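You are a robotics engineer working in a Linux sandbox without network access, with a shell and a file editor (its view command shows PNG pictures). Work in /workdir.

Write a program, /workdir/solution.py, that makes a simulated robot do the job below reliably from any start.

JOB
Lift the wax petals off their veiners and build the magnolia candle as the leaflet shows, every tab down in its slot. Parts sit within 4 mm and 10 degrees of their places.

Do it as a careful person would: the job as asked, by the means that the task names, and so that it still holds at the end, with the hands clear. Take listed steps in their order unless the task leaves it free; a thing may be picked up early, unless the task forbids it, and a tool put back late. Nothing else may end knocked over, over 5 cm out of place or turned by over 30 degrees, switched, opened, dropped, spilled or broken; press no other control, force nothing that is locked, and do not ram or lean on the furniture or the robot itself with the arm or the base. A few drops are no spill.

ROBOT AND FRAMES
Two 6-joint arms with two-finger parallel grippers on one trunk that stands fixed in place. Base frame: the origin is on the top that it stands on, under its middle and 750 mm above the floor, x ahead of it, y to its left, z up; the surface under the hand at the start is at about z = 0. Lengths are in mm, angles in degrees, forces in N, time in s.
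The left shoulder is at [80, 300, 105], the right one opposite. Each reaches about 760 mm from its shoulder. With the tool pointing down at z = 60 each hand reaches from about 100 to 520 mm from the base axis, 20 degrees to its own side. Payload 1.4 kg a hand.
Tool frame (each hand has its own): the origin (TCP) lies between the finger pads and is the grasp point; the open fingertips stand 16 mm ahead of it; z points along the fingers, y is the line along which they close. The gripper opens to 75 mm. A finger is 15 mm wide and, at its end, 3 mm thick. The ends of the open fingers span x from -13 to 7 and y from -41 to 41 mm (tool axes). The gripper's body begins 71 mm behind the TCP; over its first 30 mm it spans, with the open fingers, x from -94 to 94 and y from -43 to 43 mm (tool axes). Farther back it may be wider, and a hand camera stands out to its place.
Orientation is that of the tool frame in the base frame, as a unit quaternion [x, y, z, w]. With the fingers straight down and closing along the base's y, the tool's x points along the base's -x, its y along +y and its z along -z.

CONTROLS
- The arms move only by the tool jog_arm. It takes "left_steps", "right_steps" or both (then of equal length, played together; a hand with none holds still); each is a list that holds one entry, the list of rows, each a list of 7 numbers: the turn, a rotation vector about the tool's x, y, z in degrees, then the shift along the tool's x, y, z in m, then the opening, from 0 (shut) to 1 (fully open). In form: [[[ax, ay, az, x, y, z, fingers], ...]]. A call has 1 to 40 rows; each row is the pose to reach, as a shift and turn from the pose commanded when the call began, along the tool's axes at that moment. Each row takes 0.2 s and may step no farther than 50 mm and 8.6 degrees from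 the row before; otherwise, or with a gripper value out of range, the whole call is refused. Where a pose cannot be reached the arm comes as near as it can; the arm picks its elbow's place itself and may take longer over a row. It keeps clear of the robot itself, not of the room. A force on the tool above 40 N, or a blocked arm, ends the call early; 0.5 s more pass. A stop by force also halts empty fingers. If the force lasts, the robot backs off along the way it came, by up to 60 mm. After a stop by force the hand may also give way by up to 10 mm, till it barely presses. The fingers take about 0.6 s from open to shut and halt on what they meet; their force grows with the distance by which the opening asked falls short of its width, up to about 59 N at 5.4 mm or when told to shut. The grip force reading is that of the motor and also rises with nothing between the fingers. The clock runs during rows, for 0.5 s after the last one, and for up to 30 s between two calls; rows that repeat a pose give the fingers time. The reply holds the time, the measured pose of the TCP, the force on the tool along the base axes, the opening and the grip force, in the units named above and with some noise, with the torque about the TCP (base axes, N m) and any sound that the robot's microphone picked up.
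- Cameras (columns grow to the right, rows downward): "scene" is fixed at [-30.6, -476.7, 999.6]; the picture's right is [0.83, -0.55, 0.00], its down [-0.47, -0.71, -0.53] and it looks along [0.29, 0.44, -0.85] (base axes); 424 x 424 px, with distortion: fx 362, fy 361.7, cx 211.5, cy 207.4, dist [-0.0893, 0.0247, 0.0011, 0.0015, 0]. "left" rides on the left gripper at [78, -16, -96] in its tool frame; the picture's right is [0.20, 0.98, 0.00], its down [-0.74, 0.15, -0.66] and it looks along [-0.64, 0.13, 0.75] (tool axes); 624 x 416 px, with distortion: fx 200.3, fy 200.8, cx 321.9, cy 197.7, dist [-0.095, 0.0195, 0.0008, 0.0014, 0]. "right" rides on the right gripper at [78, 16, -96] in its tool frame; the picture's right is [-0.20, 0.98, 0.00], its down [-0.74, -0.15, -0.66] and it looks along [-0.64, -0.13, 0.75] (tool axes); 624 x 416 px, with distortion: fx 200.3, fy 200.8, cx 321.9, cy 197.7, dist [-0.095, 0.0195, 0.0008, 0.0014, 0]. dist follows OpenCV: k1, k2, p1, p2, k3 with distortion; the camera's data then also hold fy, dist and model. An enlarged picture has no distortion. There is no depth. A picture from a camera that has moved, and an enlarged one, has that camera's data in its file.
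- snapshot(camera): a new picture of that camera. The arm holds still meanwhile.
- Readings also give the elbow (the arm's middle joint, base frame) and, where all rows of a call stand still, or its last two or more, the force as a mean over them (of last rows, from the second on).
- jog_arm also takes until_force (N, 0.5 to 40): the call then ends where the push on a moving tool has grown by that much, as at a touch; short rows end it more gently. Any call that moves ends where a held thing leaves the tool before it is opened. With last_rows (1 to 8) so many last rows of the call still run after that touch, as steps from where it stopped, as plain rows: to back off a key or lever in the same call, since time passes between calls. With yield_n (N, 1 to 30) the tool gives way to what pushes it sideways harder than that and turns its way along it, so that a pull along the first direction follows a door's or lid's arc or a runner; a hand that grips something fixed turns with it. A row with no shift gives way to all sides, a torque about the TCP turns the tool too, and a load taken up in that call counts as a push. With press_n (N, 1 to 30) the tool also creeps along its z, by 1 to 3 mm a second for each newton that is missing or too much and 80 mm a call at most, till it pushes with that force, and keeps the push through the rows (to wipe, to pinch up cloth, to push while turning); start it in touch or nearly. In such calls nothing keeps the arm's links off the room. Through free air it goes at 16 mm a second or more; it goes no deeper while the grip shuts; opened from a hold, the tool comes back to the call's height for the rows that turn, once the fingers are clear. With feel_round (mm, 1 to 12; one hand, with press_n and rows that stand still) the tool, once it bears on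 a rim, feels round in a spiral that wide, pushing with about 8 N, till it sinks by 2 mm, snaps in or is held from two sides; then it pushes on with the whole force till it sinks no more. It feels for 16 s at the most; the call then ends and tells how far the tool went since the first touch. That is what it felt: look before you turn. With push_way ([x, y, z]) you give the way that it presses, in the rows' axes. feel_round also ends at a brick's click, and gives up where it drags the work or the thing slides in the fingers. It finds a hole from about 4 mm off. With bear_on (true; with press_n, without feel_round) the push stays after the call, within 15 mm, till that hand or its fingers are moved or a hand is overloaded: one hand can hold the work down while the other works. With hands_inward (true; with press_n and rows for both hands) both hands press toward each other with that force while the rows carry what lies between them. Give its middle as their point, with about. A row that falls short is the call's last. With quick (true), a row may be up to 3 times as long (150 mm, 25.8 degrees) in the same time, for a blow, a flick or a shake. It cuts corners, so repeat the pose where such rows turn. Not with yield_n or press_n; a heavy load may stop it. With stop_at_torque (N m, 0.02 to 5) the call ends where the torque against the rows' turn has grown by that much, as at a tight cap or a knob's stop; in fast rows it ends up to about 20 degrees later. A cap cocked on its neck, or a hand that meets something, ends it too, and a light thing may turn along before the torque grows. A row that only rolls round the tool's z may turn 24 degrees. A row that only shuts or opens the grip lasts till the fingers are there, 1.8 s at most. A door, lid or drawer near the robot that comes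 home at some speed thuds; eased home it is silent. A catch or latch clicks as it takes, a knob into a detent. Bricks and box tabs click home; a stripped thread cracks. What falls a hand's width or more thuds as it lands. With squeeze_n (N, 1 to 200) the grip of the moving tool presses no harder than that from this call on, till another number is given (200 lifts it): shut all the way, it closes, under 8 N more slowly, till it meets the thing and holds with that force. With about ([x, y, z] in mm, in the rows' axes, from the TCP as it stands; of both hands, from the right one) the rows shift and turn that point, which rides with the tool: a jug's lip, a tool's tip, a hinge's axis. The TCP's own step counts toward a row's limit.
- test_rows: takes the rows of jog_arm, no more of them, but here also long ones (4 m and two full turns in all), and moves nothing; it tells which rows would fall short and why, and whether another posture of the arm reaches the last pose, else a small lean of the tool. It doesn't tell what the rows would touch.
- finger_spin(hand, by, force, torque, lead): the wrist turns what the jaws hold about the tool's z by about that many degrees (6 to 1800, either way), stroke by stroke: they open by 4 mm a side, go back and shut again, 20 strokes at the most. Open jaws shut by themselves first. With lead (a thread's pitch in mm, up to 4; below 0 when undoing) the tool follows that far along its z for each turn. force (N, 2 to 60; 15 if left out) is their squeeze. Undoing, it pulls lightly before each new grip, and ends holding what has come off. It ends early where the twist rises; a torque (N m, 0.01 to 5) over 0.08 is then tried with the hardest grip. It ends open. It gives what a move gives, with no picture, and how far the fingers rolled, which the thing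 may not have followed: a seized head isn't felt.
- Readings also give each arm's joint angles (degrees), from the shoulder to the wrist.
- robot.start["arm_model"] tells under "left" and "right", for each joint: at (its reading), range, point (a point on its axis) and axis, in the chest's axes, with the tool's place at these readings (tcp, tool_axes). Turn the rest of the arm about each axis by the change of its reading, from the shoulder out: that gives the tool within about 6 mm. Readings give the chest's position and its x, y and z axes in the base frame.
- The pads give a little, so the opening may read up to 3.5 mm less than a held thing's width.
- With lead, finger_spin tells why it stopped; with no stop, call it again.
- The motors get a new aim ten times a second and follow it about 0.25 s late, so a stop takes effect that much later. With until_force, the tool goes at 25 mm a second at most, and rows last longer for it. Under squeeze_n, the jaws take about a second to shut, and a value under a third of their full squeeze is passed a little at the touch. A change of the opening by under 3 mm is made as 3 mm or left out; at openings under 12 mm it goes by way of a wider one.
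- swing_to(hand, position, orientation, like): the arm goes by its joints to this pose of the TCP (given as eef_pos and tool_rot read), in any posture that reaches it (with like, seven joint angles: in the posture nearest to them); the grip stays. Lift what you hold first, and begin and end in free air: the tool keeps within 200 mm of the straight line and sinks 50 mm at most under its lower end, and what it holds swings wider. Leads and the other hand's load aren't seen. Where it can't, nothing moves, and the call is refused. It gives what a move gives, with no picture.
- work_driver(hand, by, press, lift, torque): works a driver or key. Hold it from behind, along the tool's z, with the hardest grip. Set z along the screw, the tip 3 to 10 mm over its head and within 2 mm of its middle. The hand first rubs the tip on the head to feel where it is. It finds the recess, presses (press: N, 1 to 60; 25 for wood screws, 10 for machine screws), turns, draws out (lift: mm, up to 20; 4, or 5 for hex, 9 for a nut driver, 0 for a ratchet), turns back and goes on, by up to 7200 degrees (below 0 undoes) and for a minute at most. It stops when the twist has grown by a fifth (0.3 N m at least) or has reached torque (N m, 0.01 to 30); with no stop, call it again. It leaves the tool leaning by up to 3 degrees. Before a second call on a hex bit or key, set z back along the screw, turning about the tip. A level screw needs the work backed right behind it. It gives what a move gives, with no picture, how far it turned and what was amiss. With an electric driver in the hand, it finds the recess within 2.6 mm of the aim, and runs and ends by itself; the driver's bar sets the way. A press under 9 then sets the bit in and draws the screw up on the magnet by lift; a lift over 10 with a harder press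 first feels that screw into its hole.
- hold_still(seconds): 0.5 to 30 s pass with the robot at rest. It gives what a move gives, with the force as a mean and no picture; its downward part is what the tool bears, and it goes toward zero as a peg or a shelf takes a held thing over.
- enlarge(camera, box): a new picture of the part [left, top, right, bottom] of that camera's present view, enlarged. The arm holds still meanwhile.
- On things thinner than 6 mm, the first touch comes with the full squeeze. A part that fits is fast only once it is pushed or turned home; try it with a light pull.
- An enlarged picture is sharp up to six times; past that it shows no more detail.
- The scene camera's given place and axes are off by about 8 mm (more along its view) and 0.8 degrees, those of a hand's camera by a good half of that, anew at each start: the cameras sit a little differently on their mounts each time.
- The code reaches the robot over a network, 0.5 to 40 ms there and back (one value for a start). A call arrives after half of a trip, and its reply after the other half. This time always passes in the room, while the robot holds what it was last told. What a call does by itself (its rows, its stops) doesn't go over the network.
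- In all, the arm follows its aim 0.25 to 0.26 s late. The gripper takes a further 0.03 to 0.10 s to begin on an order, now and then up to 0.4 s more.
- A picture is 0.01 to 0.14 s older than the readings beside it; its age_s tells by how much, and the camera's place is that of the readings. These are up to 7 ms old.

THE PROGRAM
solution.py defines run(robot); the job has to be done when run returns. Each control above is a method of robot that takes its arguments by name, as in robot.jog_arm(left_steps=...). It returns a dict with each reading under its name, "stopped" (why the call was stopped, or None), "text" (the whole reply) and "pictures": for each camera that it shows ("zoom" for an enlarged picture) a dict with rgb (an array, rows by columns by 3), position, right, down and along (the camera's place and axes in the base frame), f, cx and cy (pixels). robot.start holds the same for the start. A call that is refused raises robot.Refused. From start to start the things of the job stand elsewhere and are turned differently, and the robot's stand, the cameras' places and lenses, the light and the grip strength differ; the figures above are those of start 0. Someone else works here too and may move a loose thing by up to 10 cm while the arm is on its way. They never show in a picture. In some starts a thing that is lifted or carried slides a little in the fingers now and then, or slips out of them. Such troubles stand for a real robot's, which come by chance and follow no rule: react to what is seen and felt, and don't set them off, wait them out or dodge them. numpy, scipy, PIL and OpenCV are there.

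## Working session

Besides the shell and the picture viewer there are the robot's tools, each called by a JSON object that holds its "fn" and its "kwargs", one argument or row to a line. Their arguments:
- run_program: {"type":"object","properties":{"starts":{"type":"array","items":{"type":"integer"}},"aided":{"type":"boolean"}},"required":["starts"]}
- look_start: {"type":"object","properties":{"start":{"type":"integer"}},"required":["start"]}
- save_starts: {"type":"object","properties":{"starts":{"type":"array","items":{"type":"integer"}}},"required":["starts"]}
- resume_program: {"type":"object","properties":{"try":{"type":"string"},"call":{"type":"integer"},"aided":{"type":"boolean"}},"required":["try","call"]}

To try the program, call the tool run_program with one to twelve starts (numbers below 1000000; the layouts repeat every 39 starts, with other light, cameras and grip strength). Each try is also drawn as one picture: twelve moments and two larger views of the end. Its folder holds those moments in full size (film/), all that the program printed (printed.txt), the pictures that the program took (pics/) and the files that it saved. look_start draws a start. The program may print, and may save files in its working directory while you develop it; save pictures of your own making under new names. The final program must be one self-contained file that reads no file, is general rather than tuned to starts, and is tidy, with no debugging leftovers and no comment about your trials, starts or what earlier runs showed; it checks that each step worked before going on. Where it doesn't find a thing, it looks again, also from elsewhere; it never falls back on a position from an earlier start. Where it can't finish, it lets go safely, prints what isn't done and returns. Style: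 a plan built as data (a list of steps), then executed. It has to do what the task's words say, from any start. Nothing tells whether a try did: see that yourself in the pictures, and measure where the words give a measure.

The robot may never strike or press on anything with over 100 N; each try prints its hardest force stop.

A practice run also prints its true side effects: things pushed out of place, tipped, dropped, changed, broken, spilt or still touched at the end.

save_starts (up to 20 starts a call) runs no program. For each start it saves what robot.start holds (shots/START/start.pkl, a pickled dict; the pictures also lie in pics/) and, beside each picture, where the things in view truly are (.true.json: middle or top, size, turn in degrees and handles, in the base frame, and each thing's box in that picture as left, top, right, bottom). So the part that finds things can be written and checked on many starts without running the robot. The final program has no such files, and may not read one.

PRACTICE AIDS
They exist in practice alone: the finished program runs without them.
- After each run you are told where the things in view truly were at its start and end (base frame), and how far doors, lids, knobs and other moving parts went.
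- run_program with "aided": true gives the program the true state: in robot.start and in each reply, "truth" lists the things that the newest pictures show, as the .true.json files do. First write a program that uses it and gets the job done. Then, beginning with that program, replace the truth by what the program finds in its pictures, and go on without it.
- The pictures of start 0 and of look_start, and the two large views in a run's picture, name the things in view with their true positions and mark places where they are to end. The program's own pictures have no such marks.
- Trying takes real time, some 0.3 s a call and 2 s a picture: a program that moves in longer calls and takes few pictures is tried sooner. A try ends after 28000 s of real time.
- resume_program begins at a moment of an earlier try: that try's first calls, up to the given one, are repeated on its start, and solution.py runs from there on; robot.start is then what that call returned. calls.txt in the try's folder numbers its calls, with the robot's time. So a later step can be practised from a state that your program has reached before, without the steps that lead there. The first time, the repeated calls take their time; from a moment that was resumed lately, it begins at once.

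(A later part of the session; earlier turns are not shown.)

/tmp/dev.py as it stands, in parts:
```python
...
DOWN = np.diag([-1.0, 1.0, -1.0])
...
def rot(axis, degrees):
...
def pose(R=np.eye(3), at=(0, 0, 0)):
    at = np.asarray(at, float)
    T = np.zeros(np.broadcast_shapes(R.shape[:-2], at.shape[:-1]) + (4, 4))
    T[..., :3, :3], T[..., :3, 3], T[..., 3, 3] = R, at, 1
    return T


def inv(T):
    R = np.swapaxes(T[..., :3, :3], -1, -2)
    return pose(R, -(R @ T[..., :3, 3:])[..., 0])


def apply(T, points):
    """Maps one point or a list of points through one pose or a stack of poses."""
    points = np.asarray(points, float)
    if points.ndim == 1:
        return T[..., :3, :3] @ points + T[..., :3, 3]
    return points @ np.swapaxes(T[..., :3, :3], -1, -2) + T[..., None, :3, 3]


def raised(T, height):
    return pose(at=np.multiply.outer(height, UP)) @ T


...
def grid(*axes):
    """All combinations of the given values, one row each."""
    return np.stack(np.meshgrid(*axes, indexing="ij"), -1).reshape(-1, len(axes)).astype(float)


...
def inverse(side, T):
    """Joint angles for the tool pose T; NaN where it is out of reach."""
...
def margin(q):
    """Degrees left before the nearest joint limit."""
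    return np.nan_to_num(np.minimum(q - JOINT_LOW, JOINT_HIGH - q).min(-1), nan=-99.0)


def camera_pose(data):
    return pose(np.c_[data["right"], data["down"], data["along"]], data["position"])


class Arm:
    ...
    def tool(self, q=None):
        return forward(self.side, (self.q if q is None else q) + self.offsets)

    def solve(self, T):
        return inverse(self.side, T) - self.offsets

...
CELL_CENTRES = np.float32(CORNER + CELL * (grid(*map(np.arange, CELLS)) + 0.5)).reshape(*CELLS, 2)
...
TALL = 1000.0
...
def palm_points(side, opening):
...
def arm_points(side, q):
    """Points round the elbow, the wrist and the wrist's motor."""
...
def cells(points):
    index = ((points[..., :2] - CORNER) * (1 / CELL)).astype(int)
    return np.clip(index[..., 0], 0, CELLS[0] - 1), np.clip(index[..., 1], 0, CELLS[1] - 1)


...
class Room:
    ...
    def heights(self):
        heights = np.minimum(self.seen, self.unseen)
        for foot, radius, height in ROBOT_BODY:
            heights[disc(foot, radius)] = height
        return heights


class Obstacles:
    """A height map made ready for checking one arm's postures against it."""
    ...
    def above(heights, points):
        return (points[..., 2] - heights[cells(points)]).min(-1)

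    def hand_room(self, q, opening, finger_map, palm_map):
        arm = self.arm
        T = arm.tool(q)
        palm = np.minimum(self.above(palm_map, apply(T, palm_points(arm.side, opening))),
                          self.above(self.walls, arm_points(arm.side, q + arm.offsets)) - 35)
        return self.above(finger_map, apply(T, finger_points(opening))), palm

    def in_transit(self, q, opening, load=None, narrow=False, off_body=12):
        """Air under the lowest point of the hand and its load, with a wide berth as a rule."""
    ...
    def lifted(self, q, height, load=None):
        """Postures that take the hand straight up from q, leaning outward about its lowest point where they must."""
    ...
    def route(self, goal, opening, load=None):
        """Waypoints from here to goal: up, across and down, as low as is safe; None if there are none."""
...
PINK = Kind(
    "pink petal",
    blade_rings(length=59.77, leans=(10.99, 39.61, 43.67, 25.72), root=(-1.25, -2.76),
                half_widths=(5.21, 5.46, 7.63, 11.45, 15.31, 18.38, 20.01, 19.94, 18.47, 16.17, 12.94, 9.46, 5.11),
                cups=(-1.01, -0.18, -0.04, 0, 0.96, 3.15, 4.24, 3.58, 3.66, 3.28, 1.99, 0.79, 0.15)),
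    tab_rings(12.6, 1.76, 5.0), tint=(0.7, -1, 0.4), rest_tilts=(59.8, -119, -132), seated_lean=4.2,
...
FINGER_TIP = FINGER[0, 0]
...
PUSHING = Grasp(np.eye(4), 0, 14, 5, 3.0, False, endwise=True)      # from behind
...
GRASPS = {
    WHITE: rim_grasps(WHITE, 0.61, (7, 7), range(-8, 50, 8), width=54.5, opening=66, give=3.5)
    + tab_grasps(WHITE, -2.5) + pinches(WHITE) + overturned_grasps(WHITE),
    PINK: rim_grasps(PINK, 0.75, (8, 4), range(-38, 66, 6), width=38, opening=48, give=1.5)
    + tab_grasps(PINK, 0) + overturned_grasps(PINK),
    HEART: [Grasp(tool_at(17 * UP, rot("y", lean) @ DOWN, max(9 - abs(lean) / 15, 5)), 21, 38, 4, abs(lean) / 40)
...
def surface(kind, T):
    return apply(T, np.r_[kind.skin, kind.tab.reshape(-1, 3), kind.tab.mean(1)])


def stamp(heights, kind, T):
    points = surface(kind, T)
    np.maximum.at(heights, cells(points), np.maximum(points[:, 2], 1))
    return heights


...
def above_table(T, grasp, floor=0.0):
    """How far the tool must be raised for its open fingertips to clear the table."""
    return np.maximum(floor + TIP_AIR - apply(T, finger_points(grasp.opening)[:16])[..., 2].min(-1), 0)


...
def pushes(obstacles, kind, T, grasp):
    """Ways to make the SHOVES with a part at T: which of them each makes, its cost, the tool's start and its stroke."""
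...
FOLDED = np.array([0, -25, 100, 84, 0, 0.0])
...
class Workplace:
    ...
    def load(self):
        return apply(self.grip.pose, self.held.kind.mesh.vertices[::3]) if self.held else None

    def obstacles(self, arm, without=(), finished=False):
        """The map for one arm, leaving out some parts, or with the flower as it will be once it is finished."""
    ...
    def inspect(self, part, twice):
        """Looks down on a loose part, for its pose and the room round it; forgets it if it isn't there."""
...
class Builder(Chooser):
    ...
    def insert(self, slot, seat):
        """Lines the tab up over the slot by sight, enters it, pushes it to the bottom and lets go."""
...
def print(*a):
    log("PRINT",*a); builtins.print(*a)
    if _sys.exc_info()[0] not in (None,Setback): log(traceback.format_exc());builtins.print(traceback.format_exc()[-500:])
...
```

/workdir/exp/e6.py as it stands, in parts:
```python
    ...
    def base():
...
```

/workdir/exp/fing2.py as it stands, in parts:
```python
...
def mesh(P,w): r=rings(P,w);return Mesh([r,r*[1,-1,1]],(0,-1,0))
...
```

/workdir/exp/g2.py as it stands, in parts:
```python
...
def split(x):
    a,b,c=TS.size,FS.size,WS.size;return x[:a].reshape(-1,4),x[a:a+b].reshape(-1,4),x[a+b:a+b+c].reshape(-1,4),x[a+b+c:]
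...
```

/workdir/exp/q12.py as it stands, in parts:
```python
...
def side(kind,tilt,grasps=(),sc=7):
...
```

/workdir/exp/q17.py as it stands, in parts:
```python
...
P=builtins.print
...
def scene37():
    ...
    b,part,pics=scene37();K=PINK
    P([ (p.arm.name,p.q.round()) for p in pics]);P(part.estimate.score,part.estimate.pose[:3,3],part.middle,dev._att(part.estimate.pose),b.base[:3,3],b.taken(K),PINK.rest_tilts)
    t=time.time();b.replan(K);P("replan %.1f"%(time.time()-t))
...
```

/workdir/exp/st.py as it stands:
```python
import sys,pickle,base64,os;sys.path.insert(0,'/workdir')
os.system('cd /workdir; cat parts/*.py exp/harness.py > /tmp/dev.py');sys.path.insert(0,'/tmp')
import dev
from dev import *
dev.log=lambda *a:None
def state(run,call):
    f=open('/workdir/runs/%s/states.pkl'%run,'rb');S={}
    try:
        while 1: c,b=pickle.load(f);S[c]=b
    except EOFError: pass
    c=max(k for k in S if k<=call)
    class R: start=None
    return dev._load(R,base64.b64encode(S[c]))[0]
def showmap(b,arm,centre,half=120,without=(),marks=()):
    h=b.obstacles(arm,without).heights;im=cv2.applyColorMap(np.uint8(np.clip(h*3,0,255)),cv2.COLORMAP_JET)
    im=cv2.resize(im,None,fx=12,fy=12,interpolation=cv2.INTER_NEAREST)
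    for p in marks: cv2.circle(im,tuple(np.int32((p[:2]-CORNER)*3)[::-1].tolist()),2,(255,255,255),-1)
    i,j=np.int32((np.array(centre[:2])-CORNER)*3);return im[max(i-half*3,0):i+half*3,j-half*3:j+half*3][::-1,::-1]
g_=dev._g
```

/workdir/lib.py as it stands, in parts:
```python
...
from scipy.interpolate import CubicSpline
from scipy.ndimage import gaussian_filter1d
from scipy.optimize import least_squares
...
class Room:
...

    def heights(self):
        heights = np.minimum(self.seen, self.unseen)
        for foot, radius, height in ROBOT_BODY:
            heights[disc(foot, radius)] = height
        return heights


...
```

```bash
cd /workdir/exp; cat > q18.py <<'E'
from q17 import *
b,part,pics=scene37();K=PINK;T=part.estimate.pose
for arm in b.arms:
    ob=b.obstacles(arm,[part])
    for g in GRASPS[K]:
        tools=T[None]@g.pose
        lift=above_table(tools,g,np.minimum(apply(T,K.mesh.vertices)[...,2].min(-1),3))
        if lift[0]>g.give: continue
        tl=raised(tools,lift);q=arm.solve(tl)
        m=min(margin(q)[0],margin(arm.solve(raised(tl,25)))[0])
        if m<-5: continue
        f,p=ob.hand_room(q,g.opening,ob.heights,ob.medium)
        P(arm.name,g.width,g_(g.pose)[:22],"margin %.0f fingers %.0f palm %.0f"%(m,f[0],p[0]),q[0].round(), "z",tl[0,:3,2])
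cv2.imwrite('/workdir/v/m.png',showmap(b,b.arms[0],part.middle,150,[part],surface(K,part.estimate.pose)[::3]))
h=b.obstacles(b.arms[0],[part]).heights
i,j=cells(part.middle);P(h[i-6:i+40:2,j-20:j+21:2].round().astype(int)[::-1,::-1])
E
python3 q18.py; grep -h -i leaflet ../shots/*/*.true.json 2>/dev/null | head -3; ls ../shots | head -50 | tr '\n' ' '
```

```text
right 38 A phi -26 side 0 at [1 margin -4 fingers -1 palm -98 [ -8.  46. 136. -92.  57.   1.] z [0.64 0.77 0.04]
right 10 B phi -90 side 0 at [- margin 39 fingers -948 palm -937 [ 10.  39.  79.  44.  18. -37.] z [ 0.29  0.37 -0.88]
right 10 B phi -111 side -19 at margin 25 fingers -951 palm -935 [ 21.  47.  64.  58. -12. -38.] z [ 0.32 -0.1  -0.94]
[[1000 1000 1000 1000 1000 1000 1000 1000 1000 1000 1000 1000 1000 1000 1000 1000 1000 1000 1000 1000 1000]
 [1000 1000 1000 1000 1000 1000 1000 1000 1000 1000 1000 1000 1000 1000 1000 1000 1000 1000 1000 1000 1000]
 [1000 1000 1000 1000 1000 1000 1000 1000 1000 1000 1000 1000 1000 1000 1000 1000 1000 1000 1000 1000 1000]
 [1000 1000 1000 1000 1000 1000 1000 1000 1000 1000 1000 1000 1000 1000 1000 1000 1000 1000 1000 1000 1000]
 [1000 1000 1000 1000 1000 1000 1000 1000 1000 1000 1000 1000 1000 1000 1000 1000 1000 1000 1000 1000 1000]
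 [1000 1000 1000 1000 1000 1000 1000 1000 1000 1000 1000 1000 1000 1000 1000 1000 1000 1000 1000 1000 1000]
 [1000 1000 1000 1000 1000 1000 1000 1000 1000 1000 1000 1000 1000 1000 1000 1000 1000 1000 1000 1000 1000]
 [1000 1000 1000 1000 1000 1000 1000 1000 1000 1000 1000 1000 1000 1000 1000 1000 1000 1000 1000 1000 1000]
 [1000 1000 1000 1000 1000 1000 1000 1000 1000 1000 1000 1000 1000 1000 1000 1000 1000 1000 1000 1000 1000]
 [1000 1000 1000 1000 1000 1000 1000 1000 1000 1000 1000 1000 1000 1000 1000 1000 1000 1000 1000 1000 1000]
 [1000 1000 1000 1000 1000 1000 1000 1000 1000 1000 1000 1000 1000 1000 1000 1000 1000 1000 1000 1000 1000]
 [1000 1000 1000 1000 1000 1000 1000 1000 1000 1000 1000 1000 1000 1000 1000 1000 1000 1000 1000 1000 1000]
 [1000 1000 1000 1000 1000 1000 1000 1000 1000 1000 1000 1000 1000 1000 1000 1000 1000 1000 1000 1000 1000]
 [1000 1000 1000 1000 1000 1000 1000 1000 1000 1000 1000 1000 1000 1000 1000 1000 1000 1000 1000 1000 1000]
 [ 171  171  171  171  171  171  171  171  171  171  171  171  171  171  171  171  171  171  171  171  171]
 [ 159  159  159  159  159    0    0    0    0    0    0    0    0    0    0    0    0    0    0    0    0]
 [   0    0    0    0    0    0    0    0    0    0    0    0    0    0    0    0    0    0    0    0    0]
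 [   0    0    0    0    0    0    0    0    0    0    0    0    0    0    0    0    0    0    0    0    0]
 [   0    0    0    0    0    0    0    0    0    0    0    0    0    0    0    0    0    0    0    0    0]
 [   0    0    0    0    0    0    0    0    0    0    0    0    0    0    0    0    0    0    0    0    0]
 [   0    0    0    0    0    0    0    0    0    0    0    0    0    0    0    0    0    0    0    0    0]
 [   0    0    0    0    0    0    0    0    0    0    0    0    0    0    0    0    0    0    0    0    0]
 [   0    0    0    0    0    0    0    0    0    0    0    0    0    0    0    0    0    0    0    0    0]]
0 1 10 11 12 13 14 15 16 17 18 19 2 3 4 5 6 7 8 9 
```

View /workdir/v/m.png

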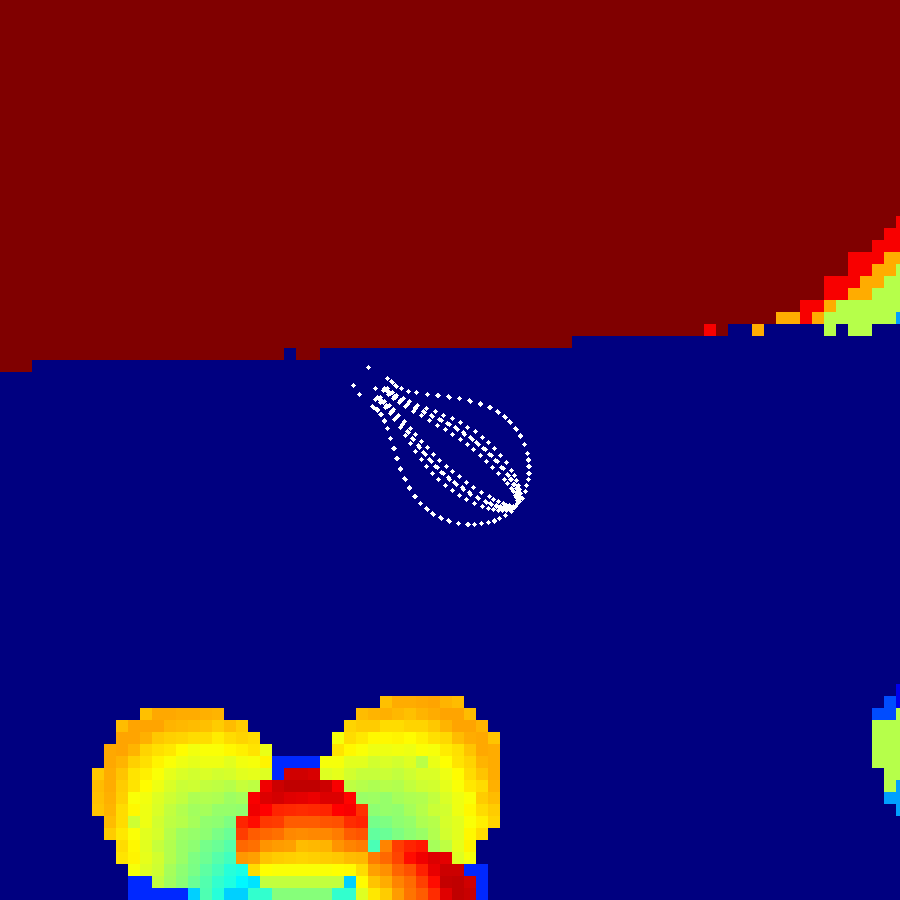

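```bash
cd /workdir/exp; cat > q19.py <<'E'
from q17 import *
b,part,pics=scene37();K=PINK;T=part.estimate.pose
arm=b.arms[0];P(arm.name)
ob=b.obstacles(arm,[part]);own=Obstacles(arm,stamp(ob.heights.copy(),K,T))
P(len(list(pushes(ob,K,T,PUSHING))))
for tip in ([514,-150,4],[500,-150,4],[525,-225,4],[535,-200,4]):
  lean,yaw=grid(range(13),range(0,360,30)).T
  slant=np.ceil(lean/6)
  R = rot("z", 60 * lean + 30 * slant) @ rot("y", 20 * slant) @ DOWN @ rot("z", yaw)
  st=pose(R,np.array(tip)-R@[0,0,FINGER_TIP]);q=arm.solve(st);m=np.minimum(margin(q),margin(arm.solve(raised(st,25))));ok=m>1.5
  f,p=ob.hand_room(q[ok],14,ob.heights,ob.medium)
  Tt=arm.tool(q[ok]);pp=ob.above(ob.medium,apply(Tt,palm_points(arm.side,14)));ap=ob.above(ob.walls,arm_points(arm.side,q[ok]+arm.offsets))-35
  P(tip,ok.sum())
  for k in np.argsort(-np.minimum(pp,ap))[:6]: P("  ",R[ok][k][:,2],R[ok][k][:,0],"f %.0f palm %.0f arm %.0f"%(f[k],pp[k],ap[k]),q[ok][k].round())
E
python3 q19.py; python3 - <<'E'
import json,glob
for f in sorted(glob.glob('/workdir/shots/*/*scene*.true.json')+glob.glob('/workdir/shots/*/pics/*scene*.true.json'))[:20]:
    d=json.load(open(f))
    d=d if isinstance(d,list) else d.get('things',d)
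    print(f[15:20],[t for t in d if 'leaf' in t['name'] or 'card' in t['name']])
E
```

```text
right
0
[514, -150, 4] 48
   [ 0.32  0.56 -0.77] [ 0.56 -0.76 -0.32] f -3 palm 1 arm 69 [  10.   23.  111.   21.   29. -103.]
   [ 0.64 -0.   -0.77] [-0.38 -0.87 -0.32] f -3 palm -15 arm 59 [ 26.  26. 107.  14. -17. -41.]
   [ 0.64 -0.   -0.77] [-0.38  0.87 -0.32] f -3 palm -18 arm 55 [ 15.  21. 116.   9. -11.  70.]
   [ 0.64 -0.   -0.77] [-0. -1.  0.] f -2 palm -19 arm 40 [ 27.  26. 112.  10. -18. -69.]
   [ 0.64 -0.   -0.77] [ 0.  1. -0.] f -2 palm -19 arm 49 [ 15.  19. 122.   4. -11. 100.]
   [ 0.3   0.17 -0.94] [ 0.5  -0.87  0.  ] f 1 palm -12 arm -30 [  20.   29.   96.   39.    3. -100.]
[500, -150, 4] 53
   [ 0.64 -0.   -0.77] [-0.66  0.5  -0.56] f -2 palm -11 arm 70 [ 18.  20. 114.  12. -12.  42.]
   [ 0.3   0.17 -0.94] [ 0.5  -0.87  0.  ] f 1 palm -12 arm 67 [ 21.  27. 100.  38.   3. -99.]
   [ 0.64 -0.   -0.77] [-0.38  0.87 -0.32] f -3 palm -15 arm 64 [ 16.  18. 120.   8. -11.  71.]
   [ 0.64 -0.   -0.77] [-0. -1.  0.] f -2 palm -17 arm 40 [ 29.  24. 115.  10. -19. -68.]
   [ 0.32  0.56 -0.77] [ 0.1  -0.82 -0.56] f -2 palm 25 arm -19 [ 10.  24. 108.  23.  28. -73.]
   [ 0.32  0.56 -0.77] [ 0.56 -0.76 -0.32] f -3 palm -24 arm 45 [  11.   21.  114.   19.   28. -103.]
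[525, -225, 4] 50
   [ 0.64 -0.   -0.77] [ 0.  1. -0.] f -2 palm 26 arm 108 [  3.  18. 124.   2.  -3.  91.]
   [ 0.64 -0.   -0.77] [-0.38  0.87 -0.32] f -3 palm -12 arm 122 [  3.  20. 118.   7.  -3.  61.]
   [ 0.64 -0.   -0.77] [-0. -1.  0.] f -2 palm -19 arm 48 [ 16.  22. 118.   5. -12. -78.]
   [ 0.32  0.56 -0.77] [-0.1   0.82  0.56] f -2 palm -30 arm 32 [-11.  36.  98.  33.  37.  84.]
   [ 0.32  0.56 -0.77] [0.38 0.66 0.64] f 1 palm -31 arm 29 [-11.  33. 106.  29.  37. 115.]
   [ 0.32  0.56 -0.77] [ 0.56 -0.76 -0.32] f -3 palm 5 arm -41 [  -1.   25.  108.   28.   34. -115.]
[535, -200, 4] 46
   [ 0.64 -0.   -0.77] [ 0.  1. -0.] f -2 palm 26 arm 108 [  6.  21. 120.   3.  -5.  94.]
   [ 0.64 -0.   -0.77] [-0. -1.  0.] f -2 palm 23 arm 29 [ 19.  25. 113.   8. -14. -76.]
   [ 0.64 -0.   -0.77] [ 0.38 -0.87  0.32] f -3 palm -32 arm 14 [  20.   24.  119.    3.  -14. -106.]
   [ 0.64 -0.   -0.77] [-0.38  0.87 -0.32] f -3 palm -86 arm 62 [  7.  22. 114.   8.  -6.  64.]
   [ 0.64 -0.   -0.77] [-0.38 -0.87 -0.32] f -3 palm -86 arm 42 [ 18.  26. 108.  12. -13. -47.]
   [ 0.3   0.17 -0.94] [ 0.03 -0.98 -0.17] f 0 palm -111 arm -853 [ 13.  34.  86.  44.   5. -77.]
0/pic []
1/pic []
10/pi [{'name': 'leaflet', 'centre': [614.0, 229.0, 133.0], 'size': [420.0, 193.0, 265.0], 'yaw': -87.0, 'tilt': 0, 'foot_top_z': [0.0, 265.0], 'box': [99, 24, 241, 157]}]
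11/pi []
12/pi []
13/pi []
14/pi []
15/pi []
16/pi []
17/pi []
18/pi []
19/pi []
2/pic []
3/pic []
4/pic []
5/pic []
6/pic []
7/pic []
8/pic []
9/pic []
```

```bash
cd /workdir; python3 - <<'E'
import json,glob,collections
names=collections.Counter();L=set()
for f in glob.glob('/workdir/**/*.true.json',recursive=True):
    d=json.load(open(f))
    d=d if isinstance(d,list) else d.get('things',d)
    for t in d:
        names[t['name']]+=1
        if 'leaf' in t['name']: L.add((f.split('/')[3],tuple(t['centre']),tuple(t['size']),t['yaw']))
print(names)
for l in sorted(L): print(l)
E
cd exp; cat > q20.py <<'E'
from st import *
import glob
P=builtins.print
ims=[]
runs=sorted(glob.glob('/workdir/runs/06[4568]_start*'))
for r in runs:
    try: b=state(r.split('/')[-1],700)
    except Exception as e: P(r,e);continue
    h=b.room.seen;im=cv2.applyColorMap(np.uint8(np.clip(h*2,0,255)),cv2.COLORMAP_JET)[20:240,50:400][::-1,::-1].copy()
    cv2.putText(im,r.split('_start')[-1],(5,20),0,0.6,(255,255,255),2);ims.append(im)
while len(ims)%5: ims.append(ims[0]*0)
cv2.imwrite('/workdir/v/m.png',np.vstack([np.hstack(ims[i:i+5]) for i in range(0,len(ims),5)]))
E
python3 q20.py
```

```text
Counter({'large white petal': 297, 'small pink petal': 297, 'large casting veiner': 150, 'small casting veiner': 102, 'yellow candle heart': 60, 'peg block': 39, 'flower base': 12, 'leaflet': 3})
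('10', (614.0, 229.0, 133.0), (420.0, 193.0, 265.0), -87.0)
```

View /workdir/v/m.png

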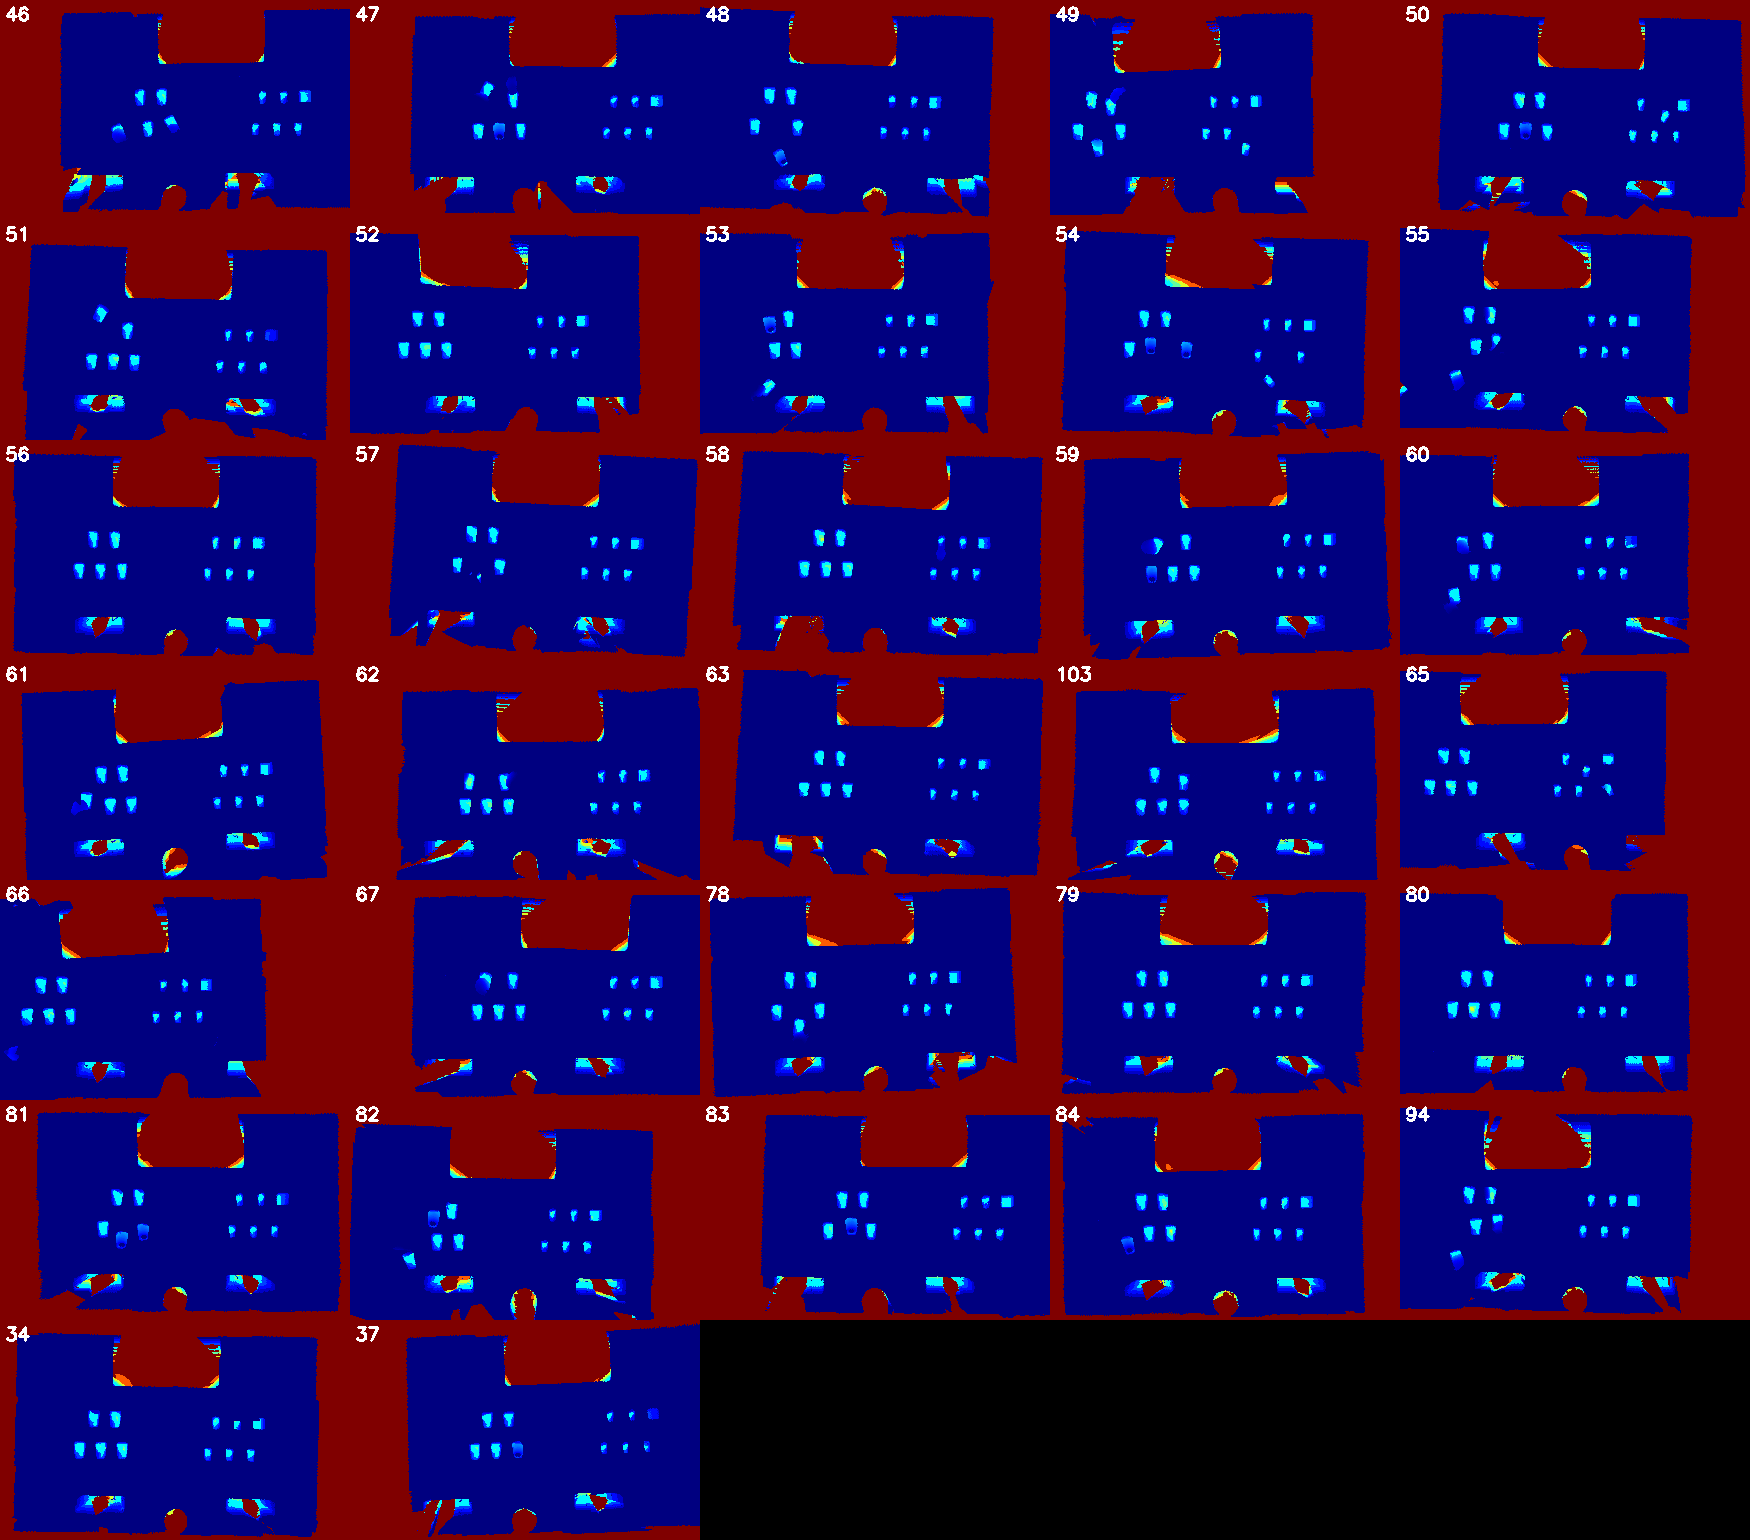

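```bash
cd /workdir/exp; cat > q21.py <<'E'
from st import *
P=builtins.print
s=pickle.load(open('/workdir/shots/10/start.pkl','rb'));ims=[]
for n in ('scene','left','right'):
    d=s['pictures'][n];C=camera_pose(d);im=cv2.resize(d['rgb'][:,:,::-1],None,fx=2,fy=2)
    L=pose(rot('z',3),[614,229,0])
    for col,dx in (((0,0,255),96.5),((255,0,0),-96.5+135)):
        pts=apply(inv(C)@L,np.concatenate([np.linspace([-96.5,y,0],[dx,y,265],12) for y in(-210,210)]))
        K=np.array([[d['f'],0,d['cx']],[0,d.get('fy',d['f']),d['cy']],[0,0,1]]);pts=pts[pts[:,2]>20]
        uv=cv2.projectPoints(pts,np.zeros(3),np.zeros(3),K,np.array(d['dist']))[0][:,0]
        for p in uv.clip(-9999,9999): cv2.circle(im,(int(p[0]*2),int(p[1]*2)),3,col,-1)
    ims.append(im[:832])
cv2.imwrite('/workdir/v/m.png',np.hstack(ims[:2]))
E
python3 q21.py
```

```text
(no output)
```

View /workdir/v/m.png

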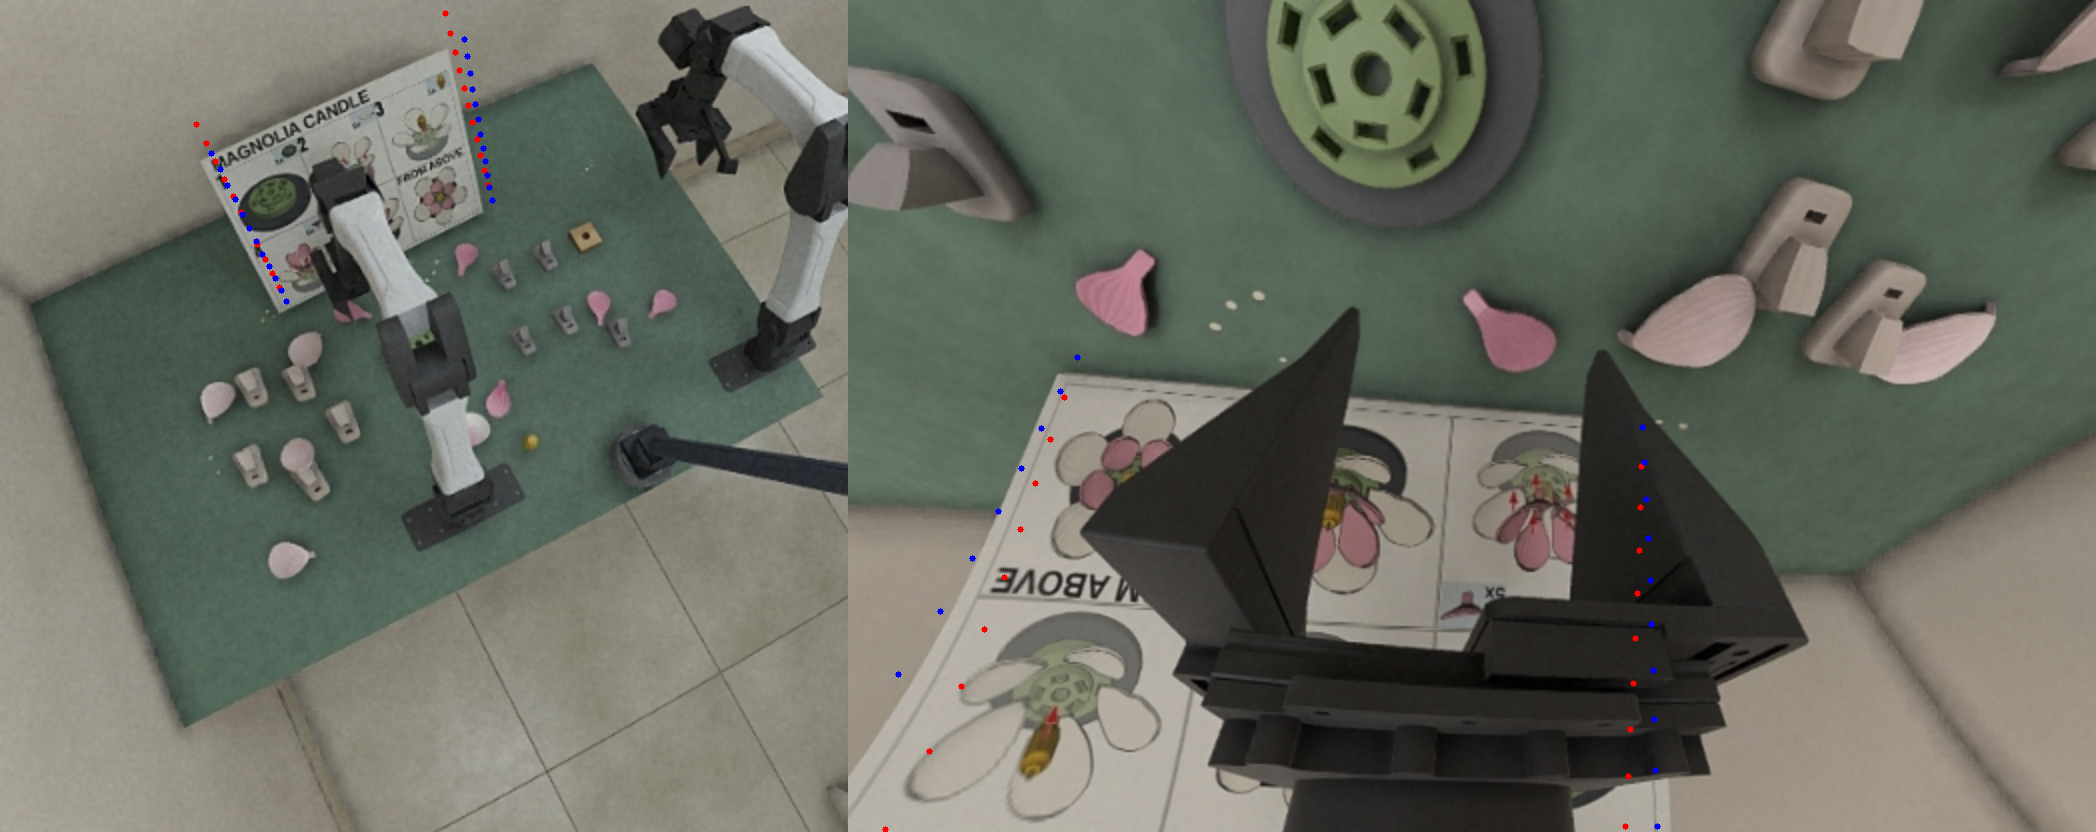

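```bash
cd /workdir; python3 - <<'E'
import sys
sys.path.insert(0,'/workdir/exp'); from ed import *
import inspect; print(inspect.getsource(sub))
sub('c_room','''    def heights(self):
        heights = np.minimum(self.seen, self.unseen)
''','''    def allow_leaflet(self):
        """Frees the air over the leaflet, which leans back from its foot at the far side."""
        x = CELL_CENTRES[..., 0]
        solid = cv2.erode(np.uint8((self.seen > 0) & (x > 440)), np.ones((25, 1), np.uint8), anchor=(0, 0))
        foot = minimum_filter1d(x[solid.argmax(0), 0], 15)
        over = (x >= foot) & (x < foot + 170) & (foot < 620) & (self.seen == TALL)
        self.unseen[over] = np.minimum(self.unseen, 10 + 2 * (x - foot))[over]

    def heights(self):
        heights = np.minimum(self.seen, self.unseen)
''')
sub('a_geometry','import gaussian_filter1d','import gaussian_filter1d, minimum_filter1d')
E
cd exp; sed -i 's/    P(\[ (p.arm.name/    b.room.allow_leaflet()\n    P([ (p.arm.name/' q17.py; N=25 python3 q17.py
```

```text
def sub(p,*pairs):
    p='/workdir/'+(p if '/' in p else 'parts/'+p);s=open(p).read()
    for a,b in zip(pairs[::2],pairs[1::2]):
        assert s.count(a)==1,(a,s.count(a));s=s.replace(a,b)
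    open(p,'w').write(s)
Traceback (most recent call last):
  File "<stdin>", line 4, in <module>
  File "/workdir/exp/ed.py", line 2, in sub
    p='/workdir/'+(p if '/' in p else 'parts/'+p);s=open(p).read()
                                                    ~~~~^^^
FileNotFoundError: [Errno 2] No such file or directory: '/workdir/parts/c_room'
Traceback (most recent call last):
  File "/workdir/exp/q17.py", line 26, in <module>
    b.room.allow_leaflet()
    ^^^^^^^^^^^^^^^^^^^^
AttributeError: 'Room' object has no attribute 'allow_leaflet'
```

```bash
cd /workdir; python3 - <<'E'
import sys
sys.path.insert(0,'/workdir/exp'); from ed import *
sub('c_room.py','''    def heights(self):
        heights = np.minimum(self.seen, self.unseen)
''','''    def allow_leaflet(self):
        """Frees the air over the leaflet, which leans back from its foot at the far side."""
        x = CELL_CENTRES[..., 0]
        solid = cv2.erode(np.uint8((self.seen > 0) & (x > 440)), np.ones((25, 1), np.uint8), anchor=(0, 0))
        foot = minimum_filter1d(x[solid.argmax(0), 0], 15)
        over = (x >= foot) & (x < foot + 170) & (foot < 620) & (self.seen == TALL)
        self.unseen[over] = np.minimum(self.unseen, 10 + 2 * (x - foot))[over]

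    def heights(self):
        heights = np.minimum(self.seen, self.unseen)
''')
sub('a_geometry.py','import gaussian_filter1d','import gaussian_filter1d, minimum_filter1d')
E
cd exp;  N=25 python3 q17.py
```

```text
[('right', array([-10.,  21.,  73.,  81.,  17.,  95.])), ('left', array([-51.,  46.,  47.,  59., -12., 113.])), ('right', array([ -4.,  28.,  80.,  81.,  24., 100.])), ('right', array([-16.,  18.,  91.,  75.,  28.,  47.]))]
0.7595199348228238 [ 530.82 -166.91    3.01] [ 514.22 -187.13    7.04] yaw 50 tilt -118.2 roll 0.7 [ 348.22 -139.63    0.  ] frozenset({0, 2, 3, 4}) (59.8, -119, -132)
replan 8.0
53
right 10.9 w 0 14 B phi -99 side -8 at [-18.  32.   0.] [ 10.  33.  89.  44.   6. -79.] route True
right 11.2 w 0 14 B phi -115 side -20  [-18.  32.   0.] [ 18.  40.  80.  51. -15. -74.] route True
right 11.3 w 0 14 B phi -99 side -8 at [-33.  58.   0.] [ 10.  33.  89.  44.   6. -79.] route True
right 13.2 w 0 14 B phi -99 side -8 at [-23.  40.   0.] [  9.  33.  88.  44.   7. -81.] route True
right 13.6 w 0 14 B phi -99 side -8 at [-38.  66.   0.] [  9.  33.  88.  44.   7. -81.] route True
right 14.2 w 0 14 B phi -115 side -20  [-33.  58.   0.] [ 18.  40.  80.  51. -15. -74.] route True
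right 16.2 w 0 14 B phi -99 side -8 at [ 0. 76.  0.] [  8.  28.  96.  41.   7. -81.] route True
right 16.3 w 0 14 A phi -115 side -20  [ 0. 76.  0.] [  5.  28.  96.  44. -12.  93.] route True
right 16.5 w 0 14 B phi -99 side -8 at [ 0. 67.  0.] [ 10.  29.  95.  42.   6. -80.] route True
right 16.9 w 0 14 B phi -99 side -8 at [ -0. -67.   0.] [ 19.  33.  88.  43.   3. -71.] route True
right 16.9 w 0 14 B phi -115 side -20  [ -0. -67.   0.] [ 26.  43.  75.  56. -17. -66.] route True
right 17.0 w 0 14 B phi -99 side -8 at [ -0. -76.   0.] [ 20.  34.  87.  44.   3. -70.] route True
right 17.1 w 0 14 B phi -115 side -20  [ -0. -76.   0.] [ 27.  44.  73.  57. -17. -65.] route True
right 17.2 w 0 14 A phi -135 side -38  [ -0. -67.   0.] [ 25.  48.  65.  70. -40.  84.] route True
right 17.4 w 0 14 B phi -99 side -8 at [ 0. 46.  0.] [  8.  28.  96.  41.   7. -81.] route True
right 17.4 w 0 14 A phi -115 side -20  [ 0. 46.  0.] [  5.  28.  96.  44. -12.  93.] route True
right 17.6 w 0 14 A phi -99 side -8 at [ 0. 37.  0.] [-3. 29. 98. 40. 10. 88.] route True
right 17.7 w 0 14 A phi -115 side -20  [ 0. 67.  0.] [  6.  28.  95.  45. -12.  94.] route True
right 17.8 w 0 14 B phi -99 side -8 at [ -0. -37.   0.] [ 19.  33.  88.  43.   3. -71.] route True
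right 17.8 w 0 14 B phi -115 side -20  [ -0. -37.   0.] [ 26.  43.  75.  56. -17. -66.] route True
right 17.9 w 0 14 B phi -99 side -8 at [ -0. -46.   0.] [ 20.  34.  87.  44.   3. -70.] route True
right 17.9 w 0 14 A phi -115 side -20  [ -0. -46.   0.] [ 17.  38.  78.  55. -15.  75.] route True
right 18.0 w 0 14 A phi -135 side -38  [ 0. 76.  0.] [ 16.  37.  83.  54. -39.  72.] route True
right 18.1 w 0 14 A phi -135 side -38  [ -0. -37.   0.] [ 25.  48.  65.  70. -40.  84.] route True
right 18.2 w 0 14 A phi -79 side 6 at  [ -0. -46.   0.] [  9.  30.  97.  28.  29. -44.] route True
```

```bash
cd /workdir; sed -n 135,165p runs/067_start34/calls.txt | tr '\n' ';'; echo; head -5 runs/067_start34/printed.txt; grep -n "inspect\|take_stock" runs/068_start34/log.txt | head -20 | cut -c1-150; cd exp; cat > q22.py <<'E'
from q17 import *
b=state('068_start34',150)
P([a.name for a in b.arms],b.arm.name,[b.parking[a] for a in b.arms],b.base[:3,3])
fs=sorted(glob.glob('/workdir/runs/067_start34/pics/*.json'))[-6:]
for f in fs:
    C=camera_pose(json.load(open(f)))
    P(f[-14:],C[:3,3],[(a.name,inverse(a.side,C@inv(a.nominal_mount)).round()) for a in b.arms])
arm=next(a for a in b.arms if a.name=='right');other=next(a for a in b.arms if a is not arm)
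arm.q=inverse(arm.side,C@inv(arm.nominal_mount))
for park in (0,20,40):
    b.parking[other]=FOLDED+[park,0,0,0,0,0]
    ob=b.obstacles(arm);P(park,ob.in_transit(arm.q[None],75),ob.route(FOLDED,75) is not None,[ob.in_transit(np.array(ob.lifted(arm.q,h)[-1:]),75) for h in(10,30,60)])
    P([ (l,ob.in_transit(np.linspace(arm.q,FOLDED,20),75,None,l).round()) for l in (False,True)])
E
python3 q22.py
```

```text
135 244.8 s enlarge;136 249.8 s jog_arm;137 251.9 s jog_arm;138 252.0 s enlarge;139 256.3 s jog_arm;140 256.3 s enlarge;141 262.1 s jog_arm;142 265.0 s jog_arm;143 265.0 s enlarge;144 267.8 s jog_arm;145 267.8 s enlarge;146 273.0 s jog_arm;147 275.9 s jog_arm;148 275.9 s enlarge;149 279.6 s jog_arm;150 279.7 s enlarge;151 282.6 s jog_arm;152 285.2 s jog_arm;153 287.8 s jog_arm;154 290.4 s jog_arm;155 293.1 s jog_arm;156 295.7 s jog_arm;157 298.5 s jog_arm;158 301.2 s jog_arm;159 303.8 s jog_arm;160 306.5 s jog_arm;161 309.2 s jog_arm;162 311.8 s jog_arm;163 314.4 s jog_arm;164 317.1 s jog_arm;
move any white petal out of the flower's way: no camera can be brought over that place
move any white petal out of the flower's way: no camera can be brought over that place
move any white petal out of the flower's way: no camera can be brought over that place
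move any white petal out of the flower's way: no camera can be brought over that place
move any white petal out of the flower's way: no camera can be brought over that place
48:[128 226s] take_stock pink petal cpu 19 pics 62
49:[131 234s]  inspect -> left pink petal True 0.88 [  70.15 -105.58   15.76] yaw 34 tilt 62.6 roll -0.4 low 5.48 true [94.0, -91.0, 2.0] yaw 35.0 til
50:[133 237s]  inspect -> left pink petal True 0.82 [160.23 -53.35  14.5 ] yaw -121 tilt 61.0 roll 0.7 low 5.65 true [152.0, -69.0, 2.0] yaw -119.0 ti
51:[138 249s]  inspect -> right pink petal True 0.85 [ 532.4  -283.64   14.63] yaw 116 tilt 60.1 roll -0.4 low 6.65 true [520.0, -250.0, 2.0] yaw 117.
52:[140 252s]  inspect -> right pink petal True 0.77 [ 440.3  -253.29    2.06] yaw 86 tilt 63.8 roll 3.4 low -9.48 true [465.0, -223.0, 2.0] yaw 87.0 
53:[143 258s]  inspect -> right pink petal True 0.91 [ 425.18 -416.17    6.83] yaw -88 tilt 58.7 roll -0.8 low -1.27 true [440.0, -428.0, 2.0] yaw -87
54:[143 258s] take_stock heart cpu 22 pics 67
55:[148 269s]  inspect -> right heart True 0.63 [369.62 -88.94  11.64] yaw 0 tilt 0.1 roll 0.1 low -1.27 true [373.0, -81.0, 26.0] yaw -113.0 tilt 0
56:[148 269s] take_stock white petal cpu 23 pics 69
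57:[151 276s]  inspect -> right white petal True 0.93 [116.47 100.26  12.22] yaw 162 tilt 38.7 roll 0.1 low 0.52 true [90.0, 107.0, 2.0] yaw 163.0 til
58:[153 280s]  inspect -> right white petal True 0.92 [226.67  89.88  13.4 ] yaw 89 tilt 38.9 roll 0.1 low 1.71 true [224.0, 121.0, 2.0] yaw 91.0 tilt
59:[159 295s]  inspect -> left white petal True 0.94 [501.74 114.59  11.97] yaw -164 tilt 38.8 roll -0.1 low 0.27 true [473.0, 114.0, 2.0] yaw -163.0 
60:[161 300s]  inspect -> left white petal True 0.94 [532.82 328.45  11.69] yaw -171 tilt 38.9 roll -0.1 low 0.00 true [499.0, 331.0, 2.0] yaw -170.0 
61:[163 303s]  inspect -> left white petal True 0.92 [363.98 468.06  13.22] yaw 71 tilt 38.7 roll 0.2 low 1.49 true [365.0, 498.0, 2.0] yaw 72.0 tilt 
87:[195 352s] take_stock white petal cpu 35 pics 84
88:[195 352s] take_stock white petal cpu 35 pics 84
113:[220 391s] take_stock white petal cpu 45 pics 94
126:[240 434s] take_stock white petal cpu 54 pics 97
134:[250 450s]  inspect -> left white petal True 0.81 [499.72 320.31  11.93] yaw -175 tilt 27.6 roll -0.1 low -0.92 true [465.0, 323.0, 9.0] yaw -174.
158:[277 495s] take_stock white petal cpu 68 pics 113
['left', 'right'] right [array([ 40., -25., 100.,  84.,   0.,   0.]), array([-40., -25., 100.,  84.,   0.,   0.])] [334.03  38.96   0.  ]
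/167_zoom.json [ 427.7 -422.8  298. ] [('left', array([ -58.,   nan,   nan,   nan,    7., -128.])), ('right', array([  3.,  12.,  88.,  57., -23., -97.]))]
/169_zoom.json [356.4 -76.6 203.3] [('left', array([-58.,  14., 103.,  49.,  30., 179.])), ('right', array([ 59.,  12., 110.,  36., -23., -96.]))]
/173_zoom.json [220.7 129.4 300.1] [('left', array([-48.,  32.,  59., 113.,  20.,  -1.])), ('right', array([52., 29., 63., 64., 18., 83.]))]
/175_zoom.json [ 84.7 118.8 296.2] [('left', array([-61.,  13.,  87., 109.,   6., -29.])), ('right', array([67., 19., 76., 61., 19., 81.]))]
/178_zoom.json [447.8 120.8 187.3] [('left', array([ -24.,    0.,  124.,   31.,   22., -157.])), ('right', array([  61.,   61.,   35.,   59.,  -20., -104.]))]
/181_zoom.json [423.5 173.8 250.7] [('left', array([ -26.,   -7.,  113.,   65.,   40., -174.])), ('right', array([  65.,   55.,   33.,   52.,   -7., -112.]))]
0 [-839.9] True [array([-829.9]), array([-811.33]), array([-785.71])]
[(False, array([-840.,  106.,  121.,  134.,  143.,  165.,  174.,  182.,  183.,  183.,  141.,  146.,  166.,  171.,  185.,  184.,  167.,  171.,  147.,  135.])), (True, array([-821.,  115.,  134.,  141.,  156.,  166.,  174.,  182.,  189.,  196.,  186.,  150.,  196.,  194.,  208.,  212.,  214.,  213.,  211.,  145.]))]
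20 [50.25] True [array([60.25]), array([79.43]), array([106.54])]
[(False, array([ 50., 106., 121., 134., 143., 165., 174., 182., 183., 183., 141., 146., 166., 171., 185., 184., 167., 171., 147., 135.])), (True, array([ 65., 115., 134., 141., 156., 166., 174., 182., 189., 196., 186., 150., 196., 194., 208., 212., 214., 213., 211., 145.]))]
40 [50.25] True [array([60.25]), array([79.43]), array([106.54])]
[(False, array([ 50., 106., 121., 134., 143., 165., 174., 182., 183., 183., 141., 146., 166., 171., 185., 184., 167., 171., 147., 135.])), (True, array([ 65., 115., 134., 141., 156., 166., 174., 182., 189., 196., 186., 150., 196., 194., 208., 212., 214., 213., 211., 145.]))]
```

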